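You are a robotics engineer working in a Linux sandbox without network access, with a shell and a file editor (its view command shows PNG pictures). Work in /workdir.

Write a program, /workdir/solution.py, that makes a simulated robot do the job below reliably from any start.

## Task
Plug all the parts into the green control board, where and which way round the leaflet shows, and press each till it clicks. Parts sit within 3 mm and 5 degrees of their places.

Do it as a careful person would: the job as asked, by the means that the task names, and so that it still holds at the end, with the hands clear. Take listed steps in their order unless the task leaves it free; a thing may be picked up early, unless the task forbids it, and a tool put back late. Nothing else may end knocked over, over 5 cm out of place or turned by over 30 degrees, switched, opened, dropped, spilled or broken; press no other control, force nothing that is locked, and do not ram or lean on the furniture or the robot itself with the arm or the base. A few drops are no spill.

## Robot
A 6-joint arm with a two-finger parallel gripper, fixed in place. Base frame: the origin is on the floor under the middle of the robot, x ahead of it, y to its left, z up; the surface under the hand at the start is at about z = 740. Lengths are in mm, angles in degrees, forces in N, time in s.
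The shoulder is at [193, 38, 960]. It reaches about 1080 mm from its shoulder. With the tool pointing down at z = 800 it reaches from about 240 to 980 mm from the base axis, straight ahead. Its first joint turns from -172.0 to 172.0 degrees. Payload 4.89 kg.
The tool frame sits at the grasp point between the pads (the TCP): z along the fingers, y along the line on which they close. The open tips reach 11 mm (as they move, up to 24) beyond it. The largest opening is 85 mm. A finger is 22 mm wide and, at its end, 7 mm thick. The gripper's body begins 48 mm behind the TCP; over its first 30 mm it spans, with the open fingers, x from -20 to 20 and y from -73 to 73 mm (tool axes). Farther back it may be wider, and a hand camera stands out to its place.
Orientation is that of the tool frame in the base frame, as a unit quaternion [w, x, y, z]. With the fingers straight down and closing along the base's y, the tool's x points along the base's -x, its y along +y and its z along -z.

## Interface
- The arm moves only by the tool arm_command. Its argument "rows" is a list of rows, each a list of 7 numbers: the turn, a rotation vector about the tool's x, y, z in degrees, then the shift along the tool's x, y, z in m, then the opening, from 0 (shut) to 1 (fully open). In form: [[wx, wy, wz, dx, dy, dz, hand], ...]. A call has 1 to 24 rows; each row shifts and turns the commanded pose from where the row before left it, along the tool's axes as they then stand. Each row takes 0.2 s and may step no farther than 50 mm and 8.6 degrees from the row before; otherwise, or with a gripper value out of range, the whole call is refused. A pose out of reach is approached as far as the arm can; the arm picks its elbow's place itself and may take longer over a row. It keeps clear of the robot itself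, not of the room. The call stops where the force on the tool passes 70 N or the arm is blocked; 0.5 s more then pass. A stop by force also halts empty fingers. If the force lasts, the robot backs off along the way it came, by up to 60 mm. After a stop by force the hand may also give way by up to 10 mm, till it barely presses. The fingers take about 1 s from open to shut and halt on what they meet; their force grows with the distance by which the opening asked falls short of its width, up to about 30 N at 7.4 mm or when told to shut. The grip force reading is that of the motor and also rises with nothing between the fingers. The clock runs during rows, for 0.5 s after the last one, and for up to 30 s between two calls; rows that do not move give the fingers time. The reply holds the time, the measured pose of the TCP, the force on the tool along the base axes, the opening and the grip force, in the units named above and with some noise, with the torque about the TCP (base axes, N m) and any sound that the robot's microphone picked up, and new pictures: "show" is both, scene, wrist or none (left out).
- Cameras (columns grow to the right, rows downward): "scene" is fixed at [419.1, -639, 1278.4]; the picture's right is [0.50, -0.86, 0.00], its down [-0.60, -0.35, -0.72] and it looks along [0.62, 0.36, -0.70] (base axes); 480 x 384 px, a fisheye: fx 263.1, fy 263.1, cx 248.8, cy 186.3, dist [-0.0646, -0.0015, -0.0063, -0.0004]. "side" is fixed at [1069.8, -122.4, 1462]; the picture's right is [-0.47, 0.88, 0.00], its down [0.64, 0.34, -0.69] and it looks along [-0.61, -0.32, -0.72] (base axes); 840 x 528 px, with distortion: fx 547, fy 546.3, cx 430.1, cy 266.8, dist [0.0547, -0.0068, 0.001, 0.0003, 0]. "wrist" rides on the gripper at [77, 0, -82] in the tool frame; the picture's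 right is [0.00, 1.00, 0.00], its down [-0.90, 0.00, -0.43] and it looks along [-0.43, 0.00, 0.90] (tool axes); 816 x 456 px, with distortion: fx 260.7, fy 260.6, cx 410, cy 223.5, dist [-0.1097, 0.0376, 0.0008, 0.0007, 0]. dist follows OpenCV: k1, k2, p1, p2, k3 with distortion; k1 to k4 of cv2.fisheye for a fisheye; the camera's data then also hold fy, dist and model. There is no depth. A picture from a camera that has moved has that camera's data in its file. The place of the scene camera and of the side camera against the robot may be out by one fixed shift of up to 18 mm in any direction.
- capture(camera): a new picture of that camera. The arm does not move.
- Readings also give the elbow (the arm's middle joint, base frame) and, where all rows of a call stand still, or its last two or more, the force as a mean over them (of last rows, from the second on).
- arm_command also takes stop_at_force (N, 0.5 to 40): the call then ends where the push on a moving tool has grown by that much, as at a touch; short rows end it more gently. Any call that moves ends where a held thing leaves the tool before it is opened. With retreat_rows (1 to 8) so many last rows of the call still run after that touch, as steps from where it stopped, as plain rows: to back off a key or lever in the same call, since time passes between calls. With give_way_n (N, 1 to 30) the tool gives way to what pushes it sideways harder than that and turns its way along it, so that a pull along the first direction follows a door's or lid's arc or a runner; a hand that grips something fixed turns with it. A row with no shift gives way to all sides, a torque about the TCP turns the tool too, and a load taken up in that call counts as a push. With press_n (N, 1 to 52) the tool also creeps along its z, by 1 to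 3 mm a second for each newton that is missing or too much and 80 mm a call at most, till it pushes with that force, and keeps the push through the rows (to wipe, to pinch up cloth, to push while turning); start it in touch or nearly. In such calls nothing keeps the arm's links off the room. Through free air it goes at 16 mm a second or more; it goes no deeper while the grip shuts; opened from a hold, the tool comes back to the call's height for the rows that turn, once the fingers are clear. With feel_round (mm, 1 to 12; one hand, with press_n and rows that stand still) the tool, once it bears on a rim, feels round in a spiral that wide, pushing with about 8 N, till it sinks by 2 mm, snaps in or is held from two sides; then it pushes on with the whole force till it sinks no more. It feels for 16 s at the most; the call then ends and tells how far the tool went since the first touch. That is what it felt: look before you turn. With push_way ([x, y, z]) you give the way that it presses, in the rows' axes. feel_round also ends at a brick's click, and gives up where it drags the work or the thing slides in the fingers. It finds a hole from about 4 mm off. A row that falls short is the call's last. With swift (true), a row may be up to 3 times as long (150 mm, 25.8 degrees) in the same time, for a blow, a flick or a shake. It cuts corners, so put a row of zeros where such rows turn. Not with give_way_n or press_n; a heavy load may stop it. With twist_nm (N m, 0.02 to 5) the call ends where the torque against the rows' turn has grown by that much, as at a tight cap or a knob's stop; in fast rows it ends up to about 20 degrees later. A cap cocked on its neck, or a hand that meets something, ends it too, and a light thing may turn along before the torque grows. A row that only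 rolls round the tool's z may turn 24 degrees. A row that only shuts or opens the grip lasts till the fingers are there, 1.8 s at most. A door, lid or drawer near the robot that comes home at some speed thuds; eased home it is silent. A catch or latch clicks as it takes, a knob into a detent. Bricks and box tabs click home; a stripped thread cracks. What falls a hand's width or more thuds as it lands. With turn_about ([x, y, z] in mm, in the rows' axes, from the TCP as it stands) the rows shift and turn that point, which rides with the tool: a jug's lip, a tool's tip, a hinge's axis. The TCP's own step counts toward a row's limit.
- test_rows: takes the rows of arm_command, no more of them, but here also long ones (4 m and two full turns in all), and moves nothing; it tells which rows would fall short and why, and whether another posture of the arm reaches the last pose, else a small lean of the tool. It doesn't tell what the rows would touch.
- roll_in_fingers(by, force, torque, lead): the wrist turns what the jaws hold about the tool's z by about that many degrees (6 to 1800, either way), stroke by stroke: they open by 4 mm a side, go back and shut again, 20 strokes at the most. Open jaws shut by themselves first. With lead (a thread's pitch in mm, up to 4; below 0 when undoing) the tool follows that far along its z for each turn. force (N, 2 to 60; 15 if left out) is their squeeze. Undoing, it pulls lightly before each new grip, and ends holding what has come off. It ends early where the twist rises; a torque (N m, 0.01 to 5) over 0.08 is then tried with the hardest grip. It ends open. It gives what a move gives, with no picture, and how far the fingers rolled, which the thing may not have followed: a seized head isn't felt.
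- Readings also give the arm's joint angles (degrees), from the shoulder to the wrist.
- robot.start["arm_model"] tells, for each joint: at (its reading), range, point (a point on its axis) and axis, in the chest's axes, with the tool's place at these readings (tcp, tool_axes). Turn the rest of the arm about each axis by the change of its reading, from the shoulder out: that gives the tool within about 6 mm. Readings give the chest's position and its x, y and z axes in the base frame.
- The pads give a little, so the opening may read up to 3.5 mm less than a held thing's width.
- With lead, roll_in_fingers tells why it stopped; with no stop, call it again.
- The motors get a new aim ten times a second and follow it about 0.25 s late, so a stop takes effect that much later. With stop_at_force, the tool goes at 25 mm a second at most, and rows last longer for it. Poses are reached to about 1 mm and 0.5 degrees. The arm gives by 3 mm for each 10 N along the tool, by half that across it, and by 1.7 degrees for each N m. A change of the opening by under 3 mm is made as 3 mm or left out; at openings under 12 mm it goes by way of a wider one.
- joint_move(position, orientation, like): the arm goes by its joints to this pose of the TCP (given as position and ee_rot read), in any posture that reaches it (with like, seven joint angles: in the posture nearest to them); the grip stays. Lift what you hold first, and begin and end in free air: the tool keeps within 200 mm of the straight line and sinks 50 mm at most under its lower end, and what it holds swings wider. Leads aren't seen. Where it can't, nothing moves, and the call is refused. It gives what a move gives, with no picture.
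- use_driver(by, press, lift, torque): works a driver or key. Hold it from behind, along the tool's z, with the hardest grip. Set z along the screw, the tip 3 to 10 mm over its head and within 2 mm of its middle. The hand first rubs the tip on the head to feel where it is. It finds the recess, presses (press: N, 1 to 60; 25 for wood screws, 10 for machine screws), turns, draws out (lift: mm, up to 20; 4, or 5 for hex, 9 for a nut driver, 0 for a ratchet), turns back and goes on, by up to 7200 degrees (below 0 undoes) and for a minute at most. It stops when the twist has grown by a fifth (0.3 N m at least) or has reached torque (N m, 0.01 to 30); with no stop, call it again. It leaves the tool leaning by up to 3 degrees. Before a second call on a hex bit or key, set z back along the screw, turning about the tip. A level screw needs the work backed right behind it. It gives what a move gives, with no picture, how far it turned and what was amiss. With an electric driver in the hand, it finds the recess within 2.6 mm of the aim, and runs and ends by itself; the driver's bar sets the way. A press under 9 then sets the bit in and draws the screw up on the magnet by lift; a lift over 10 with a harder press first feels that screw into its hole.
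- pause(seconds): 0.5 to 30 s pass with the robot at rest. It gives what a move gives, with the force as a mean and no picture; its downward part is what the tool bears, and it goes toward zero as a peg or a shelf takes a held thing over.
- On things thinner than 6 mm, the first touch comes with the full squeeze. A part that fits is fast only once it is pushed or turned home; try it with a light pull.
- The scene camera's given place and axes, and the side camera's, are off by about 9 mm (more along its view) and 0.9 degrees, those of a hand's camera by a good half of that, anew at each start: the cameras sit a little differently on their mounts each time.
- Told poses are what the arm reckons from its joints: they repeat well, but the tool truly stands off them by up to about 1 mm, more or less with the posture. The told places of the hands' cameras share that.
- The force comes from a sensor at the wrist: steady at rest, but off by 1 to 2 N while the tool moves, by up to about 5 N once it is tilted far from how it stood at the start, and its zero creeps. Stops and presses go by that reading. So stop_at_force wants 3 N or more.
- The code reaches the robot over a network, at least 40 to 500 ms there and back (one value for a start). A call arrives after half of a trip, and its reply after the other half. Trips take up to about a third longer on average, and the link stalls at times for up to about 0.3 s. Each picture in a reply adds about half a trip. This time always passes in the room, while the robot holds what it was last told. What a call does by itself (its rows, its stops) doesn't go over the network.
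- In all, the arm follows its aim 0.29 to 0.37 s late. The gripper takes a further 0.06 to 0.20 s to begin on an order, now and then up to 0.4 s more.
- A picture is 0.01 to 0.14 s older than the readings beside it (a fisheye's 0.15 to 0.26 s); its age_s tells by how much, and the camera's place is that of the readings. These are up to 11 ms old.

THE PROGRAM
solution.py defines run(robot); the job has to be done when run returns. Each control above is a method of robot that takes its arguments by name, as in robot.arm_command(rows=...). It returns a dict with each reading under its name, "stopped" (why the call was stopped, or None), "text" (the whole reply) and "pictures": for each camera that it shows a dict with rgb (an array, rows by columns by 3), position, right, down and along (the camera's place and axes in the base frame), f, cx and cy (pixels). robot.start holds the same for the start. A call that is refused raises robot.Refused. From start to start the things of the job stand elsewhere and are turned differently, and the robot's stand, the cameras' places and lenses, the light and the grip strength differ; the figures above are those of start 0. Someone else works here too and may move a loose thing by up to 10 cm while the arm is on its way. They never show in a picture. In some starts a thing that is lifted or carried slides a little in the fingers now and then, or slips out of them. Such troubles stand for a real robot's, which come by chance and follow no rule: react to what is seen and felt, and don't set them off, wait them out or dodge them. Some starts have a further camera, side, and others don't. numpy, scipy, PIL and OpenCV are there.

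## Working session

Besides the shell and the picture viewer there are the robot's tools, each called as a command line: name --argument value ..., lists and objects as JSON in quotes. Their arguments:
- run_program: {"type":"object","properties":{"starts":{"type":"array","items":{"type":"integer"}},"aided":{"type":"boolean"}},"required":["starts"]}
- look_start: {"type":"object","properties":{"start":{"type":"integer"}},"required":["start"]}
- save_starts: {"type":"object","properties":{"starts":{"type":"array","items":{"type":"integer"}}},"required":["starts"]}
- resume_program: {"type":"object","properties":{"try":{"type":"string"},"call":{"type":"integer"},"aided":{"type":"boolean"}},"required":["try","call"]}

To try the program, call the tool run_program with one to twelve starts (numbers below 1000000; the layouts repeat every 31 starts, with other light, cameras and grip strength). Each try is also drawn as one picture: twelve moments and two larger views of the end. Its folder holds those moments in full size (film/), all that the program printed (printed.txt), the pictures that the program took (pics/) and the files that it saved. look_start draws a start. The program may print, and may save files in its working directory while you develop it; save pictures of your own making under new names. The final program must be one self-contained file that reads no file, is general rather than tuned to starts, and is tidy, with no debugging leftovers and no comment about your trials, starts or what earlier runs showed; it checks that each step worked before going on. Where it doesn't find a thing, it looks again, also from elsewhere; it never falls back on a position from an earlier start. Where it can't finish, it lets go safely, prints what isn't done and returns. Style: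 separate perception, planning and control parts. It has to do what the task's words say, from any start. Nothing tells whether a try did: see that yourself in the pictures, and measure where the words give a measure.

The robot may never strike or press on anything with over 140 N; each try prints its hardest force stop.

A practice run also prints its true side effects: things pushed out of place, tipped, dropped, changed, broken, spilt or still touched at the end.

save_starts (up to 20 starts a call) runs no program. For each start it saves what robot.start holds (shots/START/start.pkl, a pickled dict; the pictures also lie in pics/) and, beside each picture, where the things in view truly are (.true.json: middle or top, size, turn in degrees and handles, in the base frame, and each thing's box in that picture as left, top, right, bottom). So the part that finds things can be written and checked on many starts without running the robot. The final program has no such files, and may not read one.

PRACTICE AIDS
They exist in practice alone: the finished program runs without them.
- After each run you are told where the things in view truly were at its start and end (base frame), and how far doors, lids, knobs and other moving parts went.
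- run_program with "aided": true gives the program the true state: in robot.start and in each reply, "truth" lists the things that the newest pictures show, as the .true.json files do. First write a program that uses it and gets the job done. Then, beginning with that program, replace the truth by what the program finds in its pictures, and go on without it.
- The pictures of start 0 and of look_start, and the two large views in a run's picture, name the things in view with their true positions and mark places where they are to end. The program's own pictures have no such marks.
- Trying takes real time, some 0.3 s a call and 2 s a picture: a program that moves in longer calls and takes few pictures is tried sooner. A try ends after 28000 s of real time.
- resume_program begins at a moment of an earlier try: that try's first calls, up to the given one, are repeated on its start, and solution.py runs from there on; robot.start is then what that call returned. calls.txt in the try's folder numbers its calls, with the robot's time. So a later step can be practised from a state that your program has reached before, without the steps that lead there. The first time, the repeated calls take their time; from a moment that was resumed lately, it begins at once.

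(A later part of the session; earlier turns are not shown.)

```bash
cd /workdir && cat src/b_models.py
```

```text
# ======================================================================================
# Models: what the things of the job look like, and where the leaflet puts them
# ======================================================================================

PALETTE = {  # under a light in which the bench top reads (120, 120, 120)
    "table": (120, 120, 120), "wood": (138, 102, 68), "pcb": (24, 68, 37),
    "black": (35, 34, 35), "white": (176, 173, 167), "silver": (130, 126, 125),
    "orange": (180, 80, 30), "red": (168, 34, 32), "green": (52, 120, 58),
    "teal": (36, 108, 114), "yellow": (162, 135, 28), "gold": (120, 86, 22),
    "blue": (22, 40, 84), "purple": (70, 35, 82)}
COLOURS = list(PALETTE)

BENCH_HEIGHT = 740.0     # a first guess; it is measured along with the board
BOARD_HEIGHT = 18.0      # of the circuit board's top over the bench
RIM_HEIGHT = 7.6         # of the highest sockets over the circuit board
WORK_RADIUS = 430.0      # loose parts are looked for this far round the board


@dataclass(eq=False)
class Kind:
    """A kind of part. Its frame has the board's axes when seated, and the origin at its foot."""

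    name: str
    solids: list
    seats: list               # origins in the board's frame
    mark: tuple               # colours of which at least one shows from any side
    symmetry: int = 1         # so many turns about z look and fit the same
    entry: float = 7.0        # it first meets its socket this far above its seat
    pockets: tuple = ()       # origins in the holder's frame

    @cached_property
    def shape(self):
        return Shape(self.solids)

    @cached_property
    def twins(self):
        return [turn("z", 360 * step / self.symmetry) for step in range(self.symmetry)]

    @cached_property
    def mass_centre(self):
        volumes = [ConvexHull(solid.corners).volume for solid in self.solids]
        return np.average([solid.corners.mean(0) for solid in self.solids], 0, volumes)

    @cached_property
    def rests(self):
        """The ways it can lie on the plane z = 0: (pose, tilt that tips it over), best first."""
        corners = self.shape.corners - self.mass_centre
        found = []
        for *down, offset in ConvexHull(corners).equations:
            rotation = Rotation.align_vectors([(0, 0, -1)], [down])[0].as_matrix()
            lying = corners @ rotation.T
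            footprint = ConvexHull(lying[lying[:, 2] < offset + 0.15, :2], qhull_options="QJ")
            tipping = np.degrees(np.arctan2(-footprint.equations[:, 2].max(), -offset))
            found.append((shift(z=-offset) @ pose(rotation) @ shift(*-self.mass_centre), tipping))
        rests = []
        for rest, tipping in sorted(found, key=lambda item: -item[1]):
            if tipping > 4 and all((rest @ twin)[2, :3] @ other[2, :3] < 0.99
                                   for other, _ in rests for twin in self.twins):
                rests.append((rest, tipping))
        return rests


def module(length, width, colour, rail, rail_y):
    """A small circuit board on two rails; the back one is the shorter, which keys it."""
    return [box(length, width, 8.5, 10.1, colour), box(rail, 1.8, 0, 8.5, "black", y=-rail_y),
            box(rail - 5, 1.8, 0, 8.5, "black", y=rail_y)]


def eye(x):
    return cylinder(16, -5.4, 7, "silver").moved(shift(x, 0, 18.5) @ turn("x", 90))


KINDS = [  # in the order of the leaflet's steps
    Kind("processor module", [
        *module(45.7, 19.7, "blue", 42.4, 8.2), box(9.7, 8.7, 10.1, 15.2, "silver", x=-19.7),
        *[box(37.8, 2.4, 10.1, 18.3, "black", y=y) for y in (-8.6, 8.6)],
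        cylinder(3, 10.1, 12.3, "white", x=15),
        box(7.9, 7.9, 10.1, 11.1, "black").moved(shift(3) @ turn("z", 45))],
        seats=[(-14, 0, 0)], mark=("blue", "black")),
    Kind("motor driver", [
        *module(23.7, 17.8, "purple", 20.4, 7.2), box(13.9, 17, 10.1, 21, "silver", x=-4),
        cylinder(6.3, 10.1, 16.8, "yellow", x=7.9)],
        seats=[(40, 0, 0), (78, 0, 0)], mark=("purple",)),
    Kind("radio module", [
        *module(29.7, 17.8, "black", 26.4, 7.2), cylinder(5.9, 10.1, 25.6, "gold", x=-10),
        *[box(21.8, 2.2, 10.1, 18, "black", y=y) for y in (-7.8, 7.8)],
        box(11.5, 11.7, 10.1, 12.8, "silver", x=4)],
        seats=[(-74, 0, 0)], mark=("black",)),
    Kind("relay", [box(18.8, 15.2, 6.6, 22.3, "orange"), box(17, 13, 0, 6.6, "black")],
         seats=[(42, 48, 0), (78, 48, 0)], mark=("orange",), symmetry=2),
    Kind("terminal block", [
        box(20.6, 12.7, 8.2, 19.7, "green"), box(20, 7.1, 0, 8.2, "green"),
        *[box(2.9, 0.2, 11.7, 14.6, "black", x, -6.3) for x in (-7.5, -2.5, 2.5, 7.5)]],
        seats=[(-76, 48, 0), (-36, 48, 0)], mark=("green",), entry=8.5,
        pockets=((-75, 0, 5), (-25, 0, 5))),
    Kind("blade fuse", [
        box(18.8, 4.7, 7, 19.7, "red"), *[box(5.3, 0.8, 0, 7, "silver", x) for x in (-4.65, 4.65)]],
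        seats=[(3, 48, 0)], mark=("red",), symmetry=2, pockets=((20, 0, 5),)),
    Kind("display module", [
        *module(39.6, 29.6, "pcb", 36.4, 13.2), box(39.5, 21.6, 10.1, 18.5, "white", y=-4),
        box(34, 17, 18.5, 18.6, "black", y=-4), box(39.6, 2.4, 10.1, 18.3, "black", y=13.6)],
        seats=[(-28, -44, 0)], mark=("black",)),
    Kind("buzzer", [
        cylinder(18.8, 6, 16.8, "black"), cylinder(13, 0, 6, "black"),
        cylinder(3, 16.8, 16.9, "gold")],
        seats=[(-78, -46, 0)], mark=("black",), symmetry=20),
    Kind("distance sensor", [
        box(45, 1.5, 8.5, 28.6, "teal", y=6.1), box(12, 5.4, 0, 12, "white", y=1.5),
        eye(-13), eye(13)],
        seats=[(70, -46, 0)], mark=("teal",), entry=8.5, pockets=((78, -1.5, 5),)),
    Kind("speed knob", [
        cylinder(19.3, 0, 15.7, "yellow"), cylinder(19.3, 15.7, 16.9, "yellow", taper=-1.2)],
        seats=[(22, -46, 8)], mark=("yellow",), symmetry=20, entry=13.0)]

BOARD = Shape([
    box(200, 140, -1.6, 0, "pcb"), box(220, 160, -BOARD_HEIGHT, -11, "silver"),
    *[box(24.2, 11.2, 0, 7.6, "green", x, 48) for x in (-76, -36)],
    *[box(21, 17.1, 0, 6, "black", x, 48) for x in (42, 78)],
    *[box(length - 2.5 * (1 + side), 5.8, 0, 6, "black", x, y + side * rail_y)
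      for x, y, length, rail_y in ((-74, 0, 30.3, 7.2), (-14, 0, 46.3, 8.2), (40, 0, 24.3, 7.2),
                                   (78, 0, 24.3, 7.2), (-28, -44, 40.3, 13.2))
      for side in (-1, 1)],
    box(21.2, 7.7, 0, 6.6, "black", 3, 48), box(16.3, 9.5, 0, 7.6, "white", 70, -44.5),
    cylinder(17, 0, 5.5, "black", -78, -46), box(12, 12, 0, 7, "pcb", 22, -46),
    cylinder(6, 7, 19.5, "silver", 22, -46),
    *[cylinder(5.5, 0, 2, "silver", x, y) for x in (-95, 95) for y in (-65, 65)]], spacing=4)

LABELS = [  # the white print on the board: text and middle
    ("MOTOR", -75.70, 32.52), ("MOTOR", -35.90, 32.52), ("FUSE", 3.00, 32.48),
    ("RELAY", 41.78, 32.39), ("RELAY", 77.55, 32.39), ("RADIO", -73.79, -15.22),
    ("CPU", -14.10, -15.24), ("DRIVER", 39.69, -15.13), ("DRIVER", 77.45, -15.14),
    ("BUZZER", -77.72, -60.70), ("SPEED", 21.74, -62.33), ("RANGE", 69.41, -58.78)]

HOLDER = Shape([box(219, 39.5, 0, 5, "white")] + [
    solid for x, length, width, top in ((-75, 21, 8, 10.6), (-25, 21, 8, 10.6),
                                        (20, 20.7, 7.1, 15.8), (78, 14.2, 8.2, 11.2))
    for solid in (box(length + 6, width + 6, 5, top, "white", x),
                  box(length, width, top, top + 0.05, "table", x))], spacing=2.5)

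# The leaflet's frame: the middle of its lower edge, with y pointing away from the board.
LEAFLET_WIDTH, LEAFLET_TOP = 420.0, 270.0
LEAFLET = [box(LEAFLET_WIDTH + 30, 300, 0, 10 * step + 10, "white", y=146 + 5 * step)
           for step in range(int(LEAFLET_TOP / 10))]
NEIGHBOURS = [  # room left for whatever stands beside and behind it, and for the wall
    *[box(500, 400, 0, 70, "table", x, -200) for x in (-650, 650)],
    *[box(600, 400, 0, LEAFLET_TOP, "table", x, 230) for x in (-620, 620)],
    box(1900, 400, 0, 2000, "table", y=480)]

CAMERA = pose(np.array([(0, 1, 0), (-0.902, 0, -0.4317), (-0.4317, 0, 0.902)]).T, (77.4, 0, -82))
FULL_OPENING = 85.0
PAD_WIDTH, PAD_LENGTH = 22.0, 37.5


def fingertip(opening):
    """How far the tips reach beyond the TCP: the fingers swing on an arc."""
    return np.sqrt(57.5 ** 2 - (np.asarray(opening) / 2 - 5.7) ** 2) - 33.2


def finger(opening):
    """The finger on the side of the tool's +y, with its links."""
    def link(start, end, width, thickness):
        across = unit(np.subtract(end, start))[::-1] * (1, -1) * thickness / 2
        ring = np.array([start - across, start + across, end + across, end - across])
        return Solid(*[np.c_[np.full(4, x), ring] for x in (-width / 2, width / 2)], "black")

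    y, z = opening / 2, fingertip(opening)
    return [box(PAD_WIDTH, 6.6, z - PAD_LENGTH, z, "black", y=y + 3.3),
            link((y + 10, z - 7), (y + 10, z - 40), 14, 8),
            link((y + 7, z - 46), (y + 31, z - 51), 27, 13),
            link((13.2, -77.5), (y + 7.5, z - 44.5), 39, 12),
            link((y + 25.5, z - 51), (0.17 * y + 55, -63 - 0.56 * y), 27, 12)]


PALM = [box(40, 75, -100, -50, "black"), cylinder(76, -150, -92, "black"),
        box(16, 40, -130, -85, "black", x=-43)]
CAMERA_BODY = box(28, 28, -28, 2, "black").moved(CAMERA)


@dataclass(eq=False)
class Part:
    """A part as it is believed to lie, and the views that showed it there."""

    kind: Kind
    pose: np.ndarray
    views: list = field(default_factory=list)
    verdict: object = None

    @property
    def middle(self):
        return apply(self.pose, self.kind.shape.middle)


@dataclass
class Scene:
    """All that is known of the workplace. Poses are in the robot's base frame."""

    board: np.ndarray = None
    leaflet: np.ndarray = None
    holder: np.ndarray = None
    loose: list = field(default_factory=list)
    seated: list = field(default_factory=list)      # (kind, seat)

    @property
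    def bench(self):
        """A frame on the bench top, under the board."""
        return self.board @ shift(z=-BOARD_HEIGHT)

    def things(self, without=None):
        """(shape, pose) of the board, the holder and the parts."""
        things = [(BOARD, self.board)]
        things += [(kind.shape, self.board @ shift(*seat)) for kind, seat in self.seated]
        things += [(part.kind.shape, part.pose) for part in self.loose if part is not without]
        return things + ([] if self.holder is None else [(HOLDER, self.holder)])
```

```bash
cd /workdir && sed -n 1,330p src/c_perception.py
```

```text
# ======================================================================================
# Perception: colours and outlines of the models, matched against pictures
# ======================================================================================

MISMATCH = 5.0           # the most that one pixel of the wrong colour can cost
SHADES = {"table": (0.4, 0.2), "wood": (0.4, 0.25), "black": (1.4, 0.3), "silver": (0.8, 0.35),
          "white": (0.45, 0.2)}  # spread of the log of the brightness, downward and upward
GROUND = [COLOURS.index("table"), COLOURS.index("wood")]


@cache
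def colour_table():
    """How unlikely each colour of the palette is to look like this, in any shade and glare."""
    levels = ((np.arange(64, dtype=np.float32) + 0.5) / 4) ** 2
    seen = np.stack(np.meshgrid(levels, levels, levels, indexing="ij"), -1)
    level = seen.mean(-1)
    tint = seen - level[..., None]
    table = np.empty((*level.shape, len(COLOURS)), np.float32)
    for index, (name, colour) in enumerate(PALETTE.items()):
        own_level, own_tint = np.mean(colour), np.subtract(colour, np.mean(colour))
        shade = level / own_level
        if norm(own_tint) > 12:
            shade = np.clip(tint @ own_tint / (own_tint @ own_tint), 0.02, shade)
        elif name == "black":
            shade = np.minimum(shade, 1.1)
        darker, lighter = SHADES.get(name, (0.65, 0.22))
        misfit = norm(tint - shade[..., None] * own_tint, axis=-1) / (2.0 + 0.03 * level)
        table[..., index] = (misfit ** 2 / 2 + (level - shade * own_level) / 18
                             + (np.log(shade) / np.where(shade < 1, darker, lighter)) ** 2 / 2)
    return np.minimum(table, MISMATCH)


def colour_costs(colours):
    cells = (np.sqrt(colours.clip(0, 255)) * 4).astype(int)
    return colour_table()[cells[..., 0], cells[..., 1], cells[..., 2]]


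class Camera:
    """What is learnt of a camera: how it truly sits on its mount, and its colour balance."""

    def __init__(self):
        self.correction = np.eye(4)
        self.gain = np.array([0.85, 0.95, 0.88])

    def view(self, picture, opening=None, scene=None):
        view = View(self, picture, opening)
        if scene is not None and scene.board is not None:
            self._balance(view, scene)
        burnt = (view.rgb.max(-1) > 248) & (view.rgb.min(-1) > 205)
        view.rgb *= np.float32(self.gain)
        view.rgb[burnt] = view.rgb[burnt].max(-1, keepdims=True)
        return view

    def _balance(self, view, scene):
        """Set the gains so that the bench round the board looks as in the palette."""
        points = np.array(list(product(range(-300, 301, 6), range(-300, 301, 6), [0])))
        points = apply(scene.bench, points[(np.abs(points) > (125, 95, 0)).any(1)])
        if scene.leaflet is not None:
            points = points[apply(inverse(scene.leaflet), points)[:, 1] < -10]
        colours, seen = view.sample(points[None])
        balanced = colours[seen] * self.gain
        grey = colours[seen][np.ptp(balanced, axis=1) < 0.22 * balanced.mean(1)]
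        if len(grey) > 150:
            level = grey.mean(1)
            usual = np.abs(level / np.percentile(level, 62) - 1) < 0.07
            self.gain = np.divide(PALETTE["table"], np.median(grey[usual], 0))


class View:
    """One picture with its camera's pose; for the wrist camera, with the hand masked out."""

    def __init__(self, camera, picture, opening):
        self.camera, self.lens = camera, Lens(picture)
        self.rgb = picture["rgb"].astype(np.float32)
        left, _, right = np.linalg.svd(np.array([picture[k] for k in ("right", "down", "along")]).T)
        self.told = pose(left @ right, picture["position"])
        self.free = np.zeros(self.rgb.shape[:2], np.uint8)
        self.free[2:-2, 2:-2] = 1
        if opening is not None:
            fingers = finger(opening)
            for solid in [*fingers, *[s.moved(turn("z", 180)) for s in fingers], *PALM[:1]]:
                pixels = self.pixels(apply(self.tool, Shape([solid], 4).edge_samples[0]))
                pixels = pixels[pixels[:, 0] > -1e3]
                if len(pixels):
                    cv2.fillConvexPoly(self.free, cv2.convexHull(np.int32(pixels + 0.5)), 0)
            self.free = cv2.erode(self.free, np.ones((3, 3), np.uint8))

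    @property
    def pose(self):
        return self.told @ self.camera.correction

    @property
    def tool(self):
        return self.told @ inverse(CAMERA)

    @property
    def origin(self):
        return self.pose[:3, 3]

    def pixels(self, points):
        return self.lens.project(apply(inverse(self.pose), points))

    def read(self, pixels):
        """Colours at a grid of pixels, and which of them show the room and not the hand."""
        columns, rows = np.float32(pixels[..., 0]), np.float32(pixels[..., 1])
        return (cv2.remap(self.rgb, columns, rows, cv2.INTER_CUBIC).clip(0),
                cv2.remap(self.free, columns, rows, cv2.INTER_NEAREST) > 0)

    def sample(self, points):
        return self.read(self.pixels(points))

    def flat(self, frame, half_size, cell):
        """The picture laid onto the frame's plane z = 0: rows run along its y, columns along x."""
        x, y = np.meshgrid(*[np.arange(-round(half / cell), round(half / cell) + 1) * cell
                             for half in np.broadcast_to(half_size, 2)])
        return self.sample(apply(frame, np.stack([x, y, 0 * x], -1)))

    def shows(self, point, radius):
        """The share of a level ring round the point that is in view."""
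        angles = np.linspace(0, 2 * np.pi, 12, endpoint=False)
        return self.sample((point + radius * np.c_[np.cos(angles), np.sin(angles), 0 * angles])[None])[1].mean()

    def resolution(self, point):
        return self.lens.focal[0] / norm(point - self.origin)


def first_hits(things, origin, points):
    """For the rays through the points: the distance to the nearest thing, and its colour."""
    rays = unit(points - origin)
    depths, colours = np.full(len(rays), np.inf), np.full(len(rays), GROUND[0])
    for shape, at in things:
        centre = apply(at, shape.middle) - origin
        near = np.flatnonzero(norm(np.cross(rays, centre), axis=1) < shape.radius)
        if len(near):
            depth, solid = shape.cast(apply(inverse(at), origin), rays[near] @ at[:3, :3])
            closer = depth < depths[near]
            depths[near[closer]], colours[near[closer]] = depth[closer], shape.colours[solid[closer]]
    return depths, colours


# ---- flat things: the board, the leaflet and the holder ----

def mosaic(views, frame, half_size, cell, feature):
    """The mean over the views of a feature of the colours on a plane; 0 where none shows it."""
    total, count = 0.0, 1e-6
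    for view in views:
        colours, seen = view.flat(frame, half_size, cell)
        total, count = total + feature(colours) * seen[..., None], count + seen[..., None]
    return np.float32(total / count)


def match_flat(image, template, cell, yaws, x_range, y_range):
    """The best score of a template on a mosaic, and its pose there, turned about the middle."""
    middle = (np.array(image.shape[1::-1]) - 1) / 2
    half = (np.array(template.shape[1::-1]) - 1) / 2
    low = np.array([x_range[0], y_range[0]]) / cell - half
    size = np.int32(np.array([x_range[1], y_range[1]]) / cell + half - low + 1)
    best = (-np.inf, None)
    for yaw in yaws:
        rotation = turn("z", yaw)[:2, :2]
        turned = cv2.warpAffine(image, np.c_[rotation, middle + rotation @ low], size,
                                flags=cv2.INTER_LINEAR | cv2.WARP_INVERSE_MAP)
        _, score, _, where = cv2.minMaxLoc(cv2.matchTemplate(turned, template, cv2.TM_CCORR))
        if score > best[0]:
            best = (score, turn("z", yaw) @ shift(*(low + half + where) * cell))
    return best


def top_view(shape, half_size, cell):
    """The colour of the shape at each cell, seen from above; the bench's where it isn't."""
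    x, y = np.meshgrid(*[np.arange(-round(h / cell), round(h / cell) + 1) * cell for h in half_size])
    _, colours = first_hits([(shape, np.eye(4))], np.array([0, 0, 5e3]), np.c_[x.flat, y.flat, 0 * x.ravel()])
    return colours.reshape(x.shape)


def share(mask):
    return np.float32(mask / mask.sum())


def brightness(colours):
    """Log of the brightness of grey things, as against the bench; 0 for coloured ones."""
    level = colours.mean(-1, keepdims=True) + 1
    grey = np.ptp(colours, axis=-1, keepdims=True) < 0.22 * level
    return np.log(level / PALETTE["table"][0]).clip(-0.5, 0.45) * grey


def find_boards(views, centre, reach):
    """(score, pose) of what looks like the board within reach of a point, best first."""
    def green_and_dark(colours):
        red, green, blue = np.moveaxis(colours + 8, -1, 0)
        greenness = np.clip((green / np.maximum(red, 0.9 * blue) - 1.12) / 0.25, 0, 1)
        return np.stack([greenness, -np.log(green / 70).clip(-0.9, 0.2)], -1)

    cell = 3.0
    frame = shift(*centre[:2], BENCH_HEIGHT + BOARD_HEIGHT)
    image = mosaic(views, frame, reach + 200, cell, green_and_dark)
    colours = top_view(BOARD, (135, 105), cell)
    print_, sockets = (colours == COLOURS.index(name) for name in ("pcb", "black"))
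    round_it = np.isin(colours, [GROUND[0], COLOURS.index("silver")])
    template = np.dstack([share(print_) - share(round_it), share(sockets) - share(print_)])
    density = cv2.blur(image[..., 0], (45, 45)) - cv2.blur(image[..., 0], (101, 101))
    found = []
    for _ in range(4):
        _, _, _, where = cv2.minMaxLoc(density)
        cv2.circle(density, where, 45, -1.0, -1)
        window = np.dstack([cv2.getRectSubPix(np.ascontiguousarray(layer), (141, 141), where)
                            for layer in np.moveaxis(image, -1, 0)])
        score, at = match_flat(window, template, cell, range(0, 360, 3), (-45, 45), (-45, 45))
        found.append((score, frame @ shift(*(np.array(where) - (len(image) - 1) / 2) * cell) @ at))
    return sorted(found, key=lambda item: -item[0])


def find_leaflet(views, scene):
    """Score and pose of the leaflet, by its long white lower edge that faces the board."""
    cell = 3.0
    x, y = np.meshgrid(np.arange(-80, 81) * cell, np.arange(-24, 25) * cell)
    across = np.abs(x) < LEAFLET_WIDTH / 2
    template = (share(across & (y > 0) & (y < 14)) - share(across & (y < 0) & (y > -14))
                + 0.5 * share(across & (y > 45)) - 0.5 * share(across & (y < -14) & (y > -40))
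                + 0.15 * share(across & (y > 0) & (y < 25)) - 0.15 * share(~across & (y > 0) & (y < 25)))
    image = mosaic(views, scene.bench, 540, cell, brightness)
    score, at = match_flat(image, template, cell, np.arange(0, 360, 1.5), (-150, 150), (90, 300))
    return score, scene.bench @ at


def find_holder(views, scene):
    """Score and pose of the white holder strip, with its x along the leaflet's."""
    cell = 2.0
    frame = scene.leaflet.copy()
    frame[:3, 3] = scene.bench[:3, 3] + (0, 0, 5)
    x, y = np.meshgrid(np.arange(-62, 63) * cell, np.arange(-17, 18) * cell)
    inside = (np.abs(x) < HOLDER.high[0]) & (np.abs(y) < HOLDER.high[1])
    ends = np.abs(x) > HOLDER.high[0] - 14
    template = (share(inside) - share(~inside)
                + 0.3 * share(inside & ends) - 0.3 * share(~inside & ends & (np.abs(y) < 20)))
    image = mosaic(views, frame, 440, cell, brightness)
    rows, columns = np.mgrid[:len(image), :len(image)] * cell - 440
    points = apply(frame, np.stack([columns, rows, 0 * rows], -1))
    image[apply(inverse(scene.leaflet), points)[..., 1] > -10] = 0
    image[(np.abs(apply(inverse(scene.board), points)[..., :2]) < (112, 82)).all(-1)] = 0
    score, at = match_flat(image, template, cell, np.arange(-90, 90, 1.5), (-240, 240), (-300, 300))
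    return score, frame @ at @ shift(z=-5)


# ---- the board's print, which fixes its pose and the camera's mount ----

LETTER_WIDTHS = {"I": 0.278, "M": 0.833, **dict.fromkeys("FLTZ", 0.611),
                 **dict.fromkeys("EPSVY", 0.667), **dict.fromkeys("ABCDNRU", 0.722),
                 **dict.fromkeys("GO", 0.778)}
PRINT_CELL = 0.25


@cache
def print_template(text):
    """The text in bold capitals, in the cells and the row order of View.flat."""
    em, fine = 7.55, 16
    width, height, stroke = sum(LETTER_WIDTHS[c] for c in text) * em, 0.688 * em, 0.135 * em
    size = np.round((np.array([width, height]) / 2 + 1.5) / PRINT_CELL).astype(int) * 2 + 1
    canvas = np.zeros(size[::-1] * int(fine * PRINT_CELL), np.uint8)
    left = -width / 2
    for letter in text:
        glyph = cv2.putText(np.zeros((400, 400), np.uint8), letter, (50, 300),
                            cv2.FONT_HERSHEY_SIMPLEX, 10, 255)
        dots = np.argwhere(glyph)[:, ::-1]
        dots = (dots - dots.min(0) + 0.5) / (np.ptp(dots, axis=0) + 1)
        advance = LETTER_WIDTHS[letter] * em
        inset = (0.015 if letter in "AVYT" else 0.055) * em + stroke / 2
        dots = dots * (advance - 2 * inset, stroke - height) + (left + inset, (height - stroke) / 2)
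        for dot in dots * fine + np.array(canvas.shape[::-1]) / 2 - 0.5:
            cv2.circle(canvas, np.int32(dot * 16), int(stroke * fine * 8), 255, -1, shift=4)
        left += advance
    return cv2.GaussianBlur(np.float32(cv2.resize(canvas, size, interpolation=cv2.INTER_AREA)), (0, 0), 1)


def read_labels(view, board, reach, things=()):
    """Points of the board's print, in its frame, and the pixels at which the view shows them."""
    points, pixels = [], []
    for text, x, y in LABELS:
        template = print_template(text)
        half = (np.array(template.shape[::-1]) - 1) / 2 * PRINT_CELL
        frame = board @ shift(x, y)
        outline = apply(frame, list(product(np.linspace(1.5 - half[0], half[0] - 1.5, 7), (-2, 2), [0])))
        if (view.resolution(frame[:3, 3]) < 0.9 or not view.sample(outline[None])[1].all()
                or np.isfinite(first_hits(things, view.origin, outline)[0]).any()):
            continue
        patch = view.flat(frame, half + reach, PRINT_CELL)[0][..., 0].copy()
        scores = cv2.matchTemplate(patch, template, cv2.TM_CCOEFF_NORMED)
        _, score, _, (column, row) = cv2.minMaxLoc(scores)
        if score > 0.68 and 0 < column < scores.shape[1] - 1 and 0 < row < len(scores) - 1:
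            peak = np.add((column, row), (vertex(*scores[row, column - 1:column + 2]),
                                          vertex(*scores[row - 1:row + 2, column])))
            points.append((x, y, 0))
            pixels.append(view.pixels(apply(frame, [*(peak * PRINT_CELL - reach), 0])))
    return np.reshape(points, (-1, 3)), np.reshape(pixels, (-1, 2))


def vertex(before, peak, after):
    """Where a parabola through three values, one step apart, has its top."""
    return 0.5 * (before - after) / np.minimum(before + after - 2 * peak, -1e-9)


def register_board(views, board, reach, things=(), calibrate=False):
    """The board's pose from its print, and how many labels agree; may also set the mount."""
    camera = views[0].camera
    agreeing = 0
    for radius in (reach, 2.0):
        sightings = [(view, *read_labels(view, board, radius, things)) for view in views]
        if sum(len(points) for _, points, _ in sightings) < 2:
            return board, 0

        def misses(values):
            at, mount = board @ twist([0, 0, *values[:4]]), camera.correction
            if calibrate:
                mount = twist(values[4:])
            return np.vstack([view.lens.project(apply(inverse(view.told @ mount) @ at, points)) - pixels
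                              for view, points, pixels in sightings])

        doubts = [5, 20, 20, 10, 0.7, 0.7, 0.7, 5, 5, 5] if calibrate else [reach / 4, reach, reach, 1]
        start = np.r_[np.zeros(4), untwist(camera.correction)][:len(doubts)]
        values = solve_robustly(lambda v: np.r_[misses(v).ravel() / 0.3, v / doubts], start, 20)
        agreeing = int((norm(misses(values), axis=1) < 1.5).sum())
        board = board @ twist([0, 0, *values[:4]])
        if calibrate:
            camera.correction = twist(values[4:])
    return board, agreeing


# ---- solid things: poses from colours, then from outlines ----
```

```bash
cd /workdir && sed -n 330,610p src/c_perception.py
```

```text
# ---- solid things: poses from colours, then from outlines ----

def trace_outline(shape, at, view, reach, things):
    """Look for the shape's visible colour edges up to reach pixels aside of where they should be.

    Returns points of the shape, and for each the pixel found, the edge's normal and a weight.
    """
    origin = apply(inverse(at), view.origin)
    points, tangents = shape.edge_samples
    sights = points - origin
    sides = np.cross(tangents, unit(sights))
    keep = (norm(sides, axis=1) > 0.3) & (shape.cast(origin, unit(sights))[0] > norm(sights, axis=1) - 0.15)
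    points, tangents, sides = points[keep], tangents[keep], unit(sides[keep])
    colours = []
    for side in (-0.25, 0.25):
        depth, solid = shape.cast(origin, unit(points + side * sides - origin))
        colours.append(np.where(np.isfinite(depth), shape.colours[solid], -1))
    world = apply(at, points)
    keep = (colours[0] != colours[1]) & (
        first_hits(things, view.origin, world)[0] > norm(world - view.origin, axis=1) - 4)
    keep &= view.sample(world[None])[1][0] if len(world) else False
    if not keep.any():
        return np.zeros((0, 3)), np.zeros((0, 2)), np.zeros((0, 2)), np.zeros(0)
    points, colours = points[keep], np.array(colours)[:, keep]
    pixels = view.pixels(world[keep])
    along = unit(view.pixels(apply(at, points + 0.1 * tangents[keep])) - pixels)
    normals = along[:, ::-1] * (-1, 1)
    aside = view.pixels(apply(at, points + 0.1 * sides[keep])) - pixels
    normals *= np.sign((aside * normals).sum(1))[:, None]

    steps = np.arange(-reach - 2, reach + 2.1, 0.5)
    lines = pixels[:, None] + steps[:, None] * normals[:, None]
    profile = np.mean([view.read(lines + step * along[:, None])[0] for step in (-0.8, 0, 0.8)], 0)
    slope = norm(profile[:, 2:] - profile[:, :-2], axis=-1)
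    slope = (slope[:, 1:-3] + 2 * slope[:, 2:-2] + slope[:, 3:-1]) / 4
    likeness = np.exp(-0.5 * colour_costs(profile))
    rows = np.arange(len(points))
    inner = likeness[rows, :, colours.max(0)]
    before, after = (np.where(colour[:, None] < 0, 1.15 - inner, likeness[rows, :, colour])
                     for colour in colours)
    strength = slope[:, 1:-1] / (slope[:, 1:-1] + 30) * np.sqrt(before[:, 1:-7] * after[:, 7:-1])
    strength *= (slope[:, 1:-1] >= slope[:, 2:]) & (slope[:, 1:-1] > slope[:, :-2])
    strength *= view.read(lines)[1][:, 4:-4]
    best = (strength * np.exp(-(steps[4:-4] / (1.3 * reach)) ** 2)).argmax(1)
    weights = np.clip((strength[rows, best] - 0.05) / 0.22, 0, 1)
    offsets = steps[4 + best] + 0.5 * vertex(*(slope[rows, best + k] for k in range(3))).clip(-1, 1)
    return points, pixels + offsets[:, None] * normals, normals, weights


def refine(shape, at, views, doubts, things=(), axes=np.eye(3), reaches=(5, 3, 2, 1.5)):
    """Fit a pose to the outlines in the views.

    The doubts tell how far it may turn about and move along the given axes.
    """
    pivot = pose(axes, apply(at, shape.middle))
    local = inverse(pivot) @ at
    values = np.zeros(6)
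    for reach in reaches:
        traces = [(view.lens, inverse(view.pose) @ pivot,
                   *trace_outline(shape, pivot @ twist(values) @ local, view, reach, things))
                  for view in views]

        def residuals(candidate):
            moved = twist(candidate) @ local
            misses = [((lens.project(apply(to_camera @ moved, points)) - pixels) * normals).sum(1) * weights
                      for lens, to_camera, points, pixels, normals, weights in traces]
            return np.concatenate([np.concatenate(misses) / (0.3 * reach), 3 * candidate / doubts])

        values = solve_robustly(residuals, values, 4, 1.0, exact=6)
    return pivot @ twist(values) @ local


def outline_support(shape, at, view, things):
    """The share of the shape's outline that the view confirms, and how many points it shows."""
    points, pixels, _, weights = trace_outline(shape, at, view, 1.5, things)
    misses = norm(view.pixels(apply(at, points)) - pixels, axis=1)
    return (weights * np.exp(-(misses / 1.2) ** 2)).sum() / max(len(points), 1), len(points)


class Patch:
    """The colours that a view shows round a point, as evidence for something new there."""

    def __init__(self, view, centre, half_size, cell, things):
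        self.origin, self.centre, self.cell = view.origin, centre, cell
        sight = unit(centre - view.origin)
        right = unit(np.cross(view.pose[:3, 1], sight))
        self.axes = np.array([right, np.cross(sight, right)])
        self.half = int(np.ceil(half_size / cell))
        steps = np.arange(-self.half, self.half + 1) * cell
        self.points = centre + np.stack(np.meshgrid(steps, steps), -1) @ self.axes
        colours, self.seen = view.sample(self.points)
        self.costs = colour_costs(colours)
        self.depths, known = (values.reshape(self.seen.shape) for values in
                              first_hits(things, self.origin, self.points.reshape(-1, 3)))
        self.gains = (ground_costs(self.costs, known, 2.5 / cell)[..., None] - self.costs) * self.seen[..., None]

    def draw(self, shape, at, points):
        """Depth and colour (-1 where it misses) of the shape along the rays through the points."""
        rays = unit(points.reshape(-1, 3) - self.origin) @ at[:3, :3]
        depth, solid = shape.cast(apply(inverse(at), self.origin), rays)
        return depth, np.where(np.isfinite(depth), shape.colours[solid], -1)

    def search(self, shape, poses):
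        """For poses centred on the patch: the evidence at the best shift, and that shift."""
        size = int(np.ceil(shape.radius / self.cell))
        inner = slice(self.half - size, self.half + size + 1)
        drawn = np.array([self.draw(shape, at, self.points[inner, inner])[1] for at in poses])
        scores = 0
        for colour in np.unique(shape.colours):
            windows = np.lib.stride_tricks.sliding_window_view(self.gains[..., colour], (2 * size + 1,) * 2)
            scores = scores + np.float32(drawn == colour) @ windows.reshape(len(windows) ** 2, -1).T
        rows, columns = np.divmod(scores.argmax(1), len(windows))
        return scores.max(1) * self.cell ** 2, (np.c_[columns, rows] - inner.start) * self.cell @ self.axes

    def weigh(self, shape, at):
        """The evidence for the shape at this pose, and the share of its colours that match."""
        depth, colours = self.draw(shape, at, self.points)
        shown = np.flatnonzero((colours >= 0) & self.seen.ravel() & (depth < self.depths.ravel() + 4))
        gains, costs = (values.reshape(-1, len(COLOURS))[shown, colours[shown]]
                        for values in (self.gains, self.costs))
        return gains.sum() * self.cell ** 2, (1 - costs / MISMATCH).sum() / max(len(shown), 1)


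def ground_costs(costs, known, slack):
    """How unlike the bench, or the known things within slack cells, each pixel is."""
    ground = np.minimum(costs[..., GROUND[0]], costs[..., GROUND[1]] + 0.7)
    kernel = np.ones((2 * int(slack) + 1,) * 2, np.uint8)
    for colour in np.unique(known):
        near = cv2.dilate(np.uint8(known == colour), kernel) > 0
        ground = np.where(near, np.minimum(ground, costs[..., colour]), ground)
    return ground


@dataclass
class Verdict:
    evidence: float          # for the part as against the background, in mm squared
    colour: float            # share of its area that has the right colour
    outline: float           # share of its outline that is found

    @property
    def quality(self):
        return self.colour * self.outline

    @property
    def score(self):
        return max(self.evidence, 1.0) * (0.25 + self.quality)


def judge(shape, at, views, things):
    """How well the views, weighted by what they show of it, bear out a shape at a pose."""
    middle = apply(at, shape.middle)
    rows, weights = [], []
    for view in views:
        support, count = outline_support(shape, at, view, things)
        rows.append((*Patch(view, middle, shape.radius, 0.8, things).weigh(shape, at), support))
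        weights.append(count * view.resolution(middle) + 1e-6)
    return Verdict(*np.average(rows, 0, weights))


# ---- loose parts ----

CONVINCING = 0.3         # the least quality at which a part counts as found


def find_spots(view, scene, without=None):
    """(strength, point) of the places where something lies that isn't yet accounted for."""
    cell, frame = 1.5, scene.bench @ shift(z=8)
    colours, seen = view.flat(frame, WORK_RADIUS, cell)
    steps = (np.arange(len(seen)) - len(seen) // 2) * cell
    points = apply(frame, np.stack([*np.meshgrid(steps, steps), np.zeros(seen.shape)], -1))
    seen &= (apply(inverse(scene.leaflet), points)[..., 1] < 0) | (
        np.abs(apply(inverse(scene.leaflet), points)[..., 0]) > LEAFLET_WIDTH / 2 + 20)
    seen &= norm(points - view.origin, axis=-1) < view.lens.focal[0] / 0.7
    known = np.full(seen.shape, GROUND[0])
    known[seen] = first_hits(scene.things(without), view.origin, points[seen])[1]
    costs = colour_costs(colours)
    telling = [i for i, name in enumerate(COLOURS) if name not in ("silver", "white", "pcb")]
    new = np.float32((ground_costs(costs, known, 2) - costs[..., telling].min(-1) > 1.2) & seen)
    bench = np.float32(((costs[..., GROUND[0]] < 3) | (known != GROUND[0])) & seen)
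    response = cv2.GaussianBlur(new, (0, 0), 5 / cell) - 0.6 * cv2.GaussianBlur(new, (0, 0), 15 / cell)
    response *= cv2.GaussianBlur(bench, (0, 0), 20 / cell) > 0.22
    peaks = (response == cv2.dilate(response, np.ones((13, 13)))) & (response > 0.25)
    return list(zip(response[peaks], points[peaks]))


def best_views(views, point, count):
    """The views that show the point best."""
    def worth(view):
        return view.shows(point, 22) ** 2 * view.resolution(point) * unit(view.origin - point)[2]
    return sorted((view for view in views if view.shows(point, 10) > 0.6), key=worth, reverse=True)[:count]


def levels_under(point, scene):
    """The heights over the bench on which a part at this point may lie."""
    x, y, _ = np.abs(apply(inverse(scene.board), point))
    if x < 125 and y < 95:
        return [BOARD_HEIGHT + 3] * bool(x < 105 and y < 75) + [5.0] * bool(x > 95 or y > 65)
    if scene.holder is not None and (np.abs(apply(inverse(scene.holder), point)[:2]) < (128, 38)).all():
        return [3.0]
    return [0.0]


def guess_poses(kind, patch, floor, any_tilt):
    """(evidence, pose) for the ways in which the kind could lie on the floor in the patch."""
    shape = kind.shape
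    attitudes = [rest for rest, _ in kind.rests]
    if any_tilt:
        attitudes = [turn("x", tilt) @ turn("z", roll) for tilt in np.arange(0, 181, 22.5)
                     for roll in np.arange(0, 360 / kind.symmetry, 22.5 / max(np.sin(np.radians(tilt)), 0.01))]
    turns = np.array([turn("z", yaw) @ attitude for attitude in attitudes for yaw in range(0, 360, 15)])
    turns[:, :3, 3] = 0
    middles = spread(turns, shape.middle[None])[:, 0]
    heights = floor + middles[:, 2] - spread(turns, shape.corners)[..., 2].min(1)

    def placed(targets):
        sights = targets - patch.origin
        poses = turns.copy()
        poses[:, :3, 3] = patch.origin + sights * ((heights - patch.origin[2]) / sights[..., 2])[:, None] - middles
        return poses

    evidence, shifts = patch.search(shape, placed(patch.centre))
    guesses = []
    for index in np.argsort(-evidence)[:60]:
        at = placed(patch.centre + shifts)[index]
        if all(turn_between(kind, at, other) > 35 for _, other in guesses):
            guesses.append((evidence[index], at))
    return guesses


def turn_between(kind, first, second):
    """The angle between two poses of a part, but for turns that make no difference to it."""
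    traces = [np.trace(first[:3, :3].T @ (second @ twin)[:3, :3]) for twin in kind.twins]
    return np.degrees(np.arccos(np.clip((max(traces) - 1) / 2, -1, 1)))


def settle(kind, at, views, scene, things, reaches=(5, 3, 2, 1.5)):
    """Refine the pose of a part that lies flat on the bench, or anyhow on something else."""
    lowest = apply(at, kind.shape.corners)[:, 2].min() - scene.bench[2, 3]
    flat = levels_under(apply(at, kind.shape.middle), scene) == [0.0] and abs(lowest) < 1.5
    doubts = (0.4, 0.4, 30, 15, 15, 0.4) if flat else (20, 20, 30, 15, 15, 10)
    if flat:
        at = level_out(kind, at, scene.bench[2, 3], 4) 
    return refine(kind.shape, at, views, doubts, things, reaches=reaches)


def level_out(kind, at, floor, limit):
    """The nearest pose in which the part rests on the floor, if it is within limit degrees."""
    ups = np.array([(rest @ twin)[2, :3] for rest, _ in kind.rests for twin in kind.twins])
    up = ups[(ups @ at[2, :3]).argmax()]
    if up @ at[2, :3] < np.cos(np.radians(limit)):
        return at
    middle = shift(*apply(at, kind.shape.middle))
    at = middle @ pose(Rotation.align_vectors([UP], [at[:3, :3] @ up])[0].as_matrix()) @ inverse(middle) @ at
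    return shift(z=floor - apply(at, kind.shape.corners)[:, 2].min()) @ at


def identify(point, views, kinds, scene, without=None, any_tilt=False):
    """The part of one of these kinds that best explains the views at a point, or None."""
    views = best_views(views, point, 3)
    if not views:
        return None
    things = scene.things(without)
    guesses = []
    for kind in kinds:
        patch = Patch(views[0], point, kind.shape.radius + 16, kind.shape.radius / 15, things)
        marked = patch.gains[..., [COLOURS.index(name) for name in kind.mark]].max(-1) > 1.2
        if marked.sum() * patch.cell ** 2 > 10:
            for level in levels_under(point, scene):
                found = guess_poses(kind, patch, scene.bench[2, 3] + level, any_tilt)
                guesses += [(evidence, kind, at) for evidence, at in found[:8 if len(kinds) == 1 else 3]]
    guesses.sort(key=lambda guess: -guess[0])
    best, best_score = None, 0.0
    for evidence, kind, at in guesses[:8]:
        if evidence > max(100.0, 0.6 * guesses[0][0]):
            at = settle(kind, at, views, scene, things)
            verdict = judge(kind.shape, at, views, things)
            if verdict.score > best_score:
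                best, best_score = Part(kind, at, views, verdict), verdict.score
    return best
```

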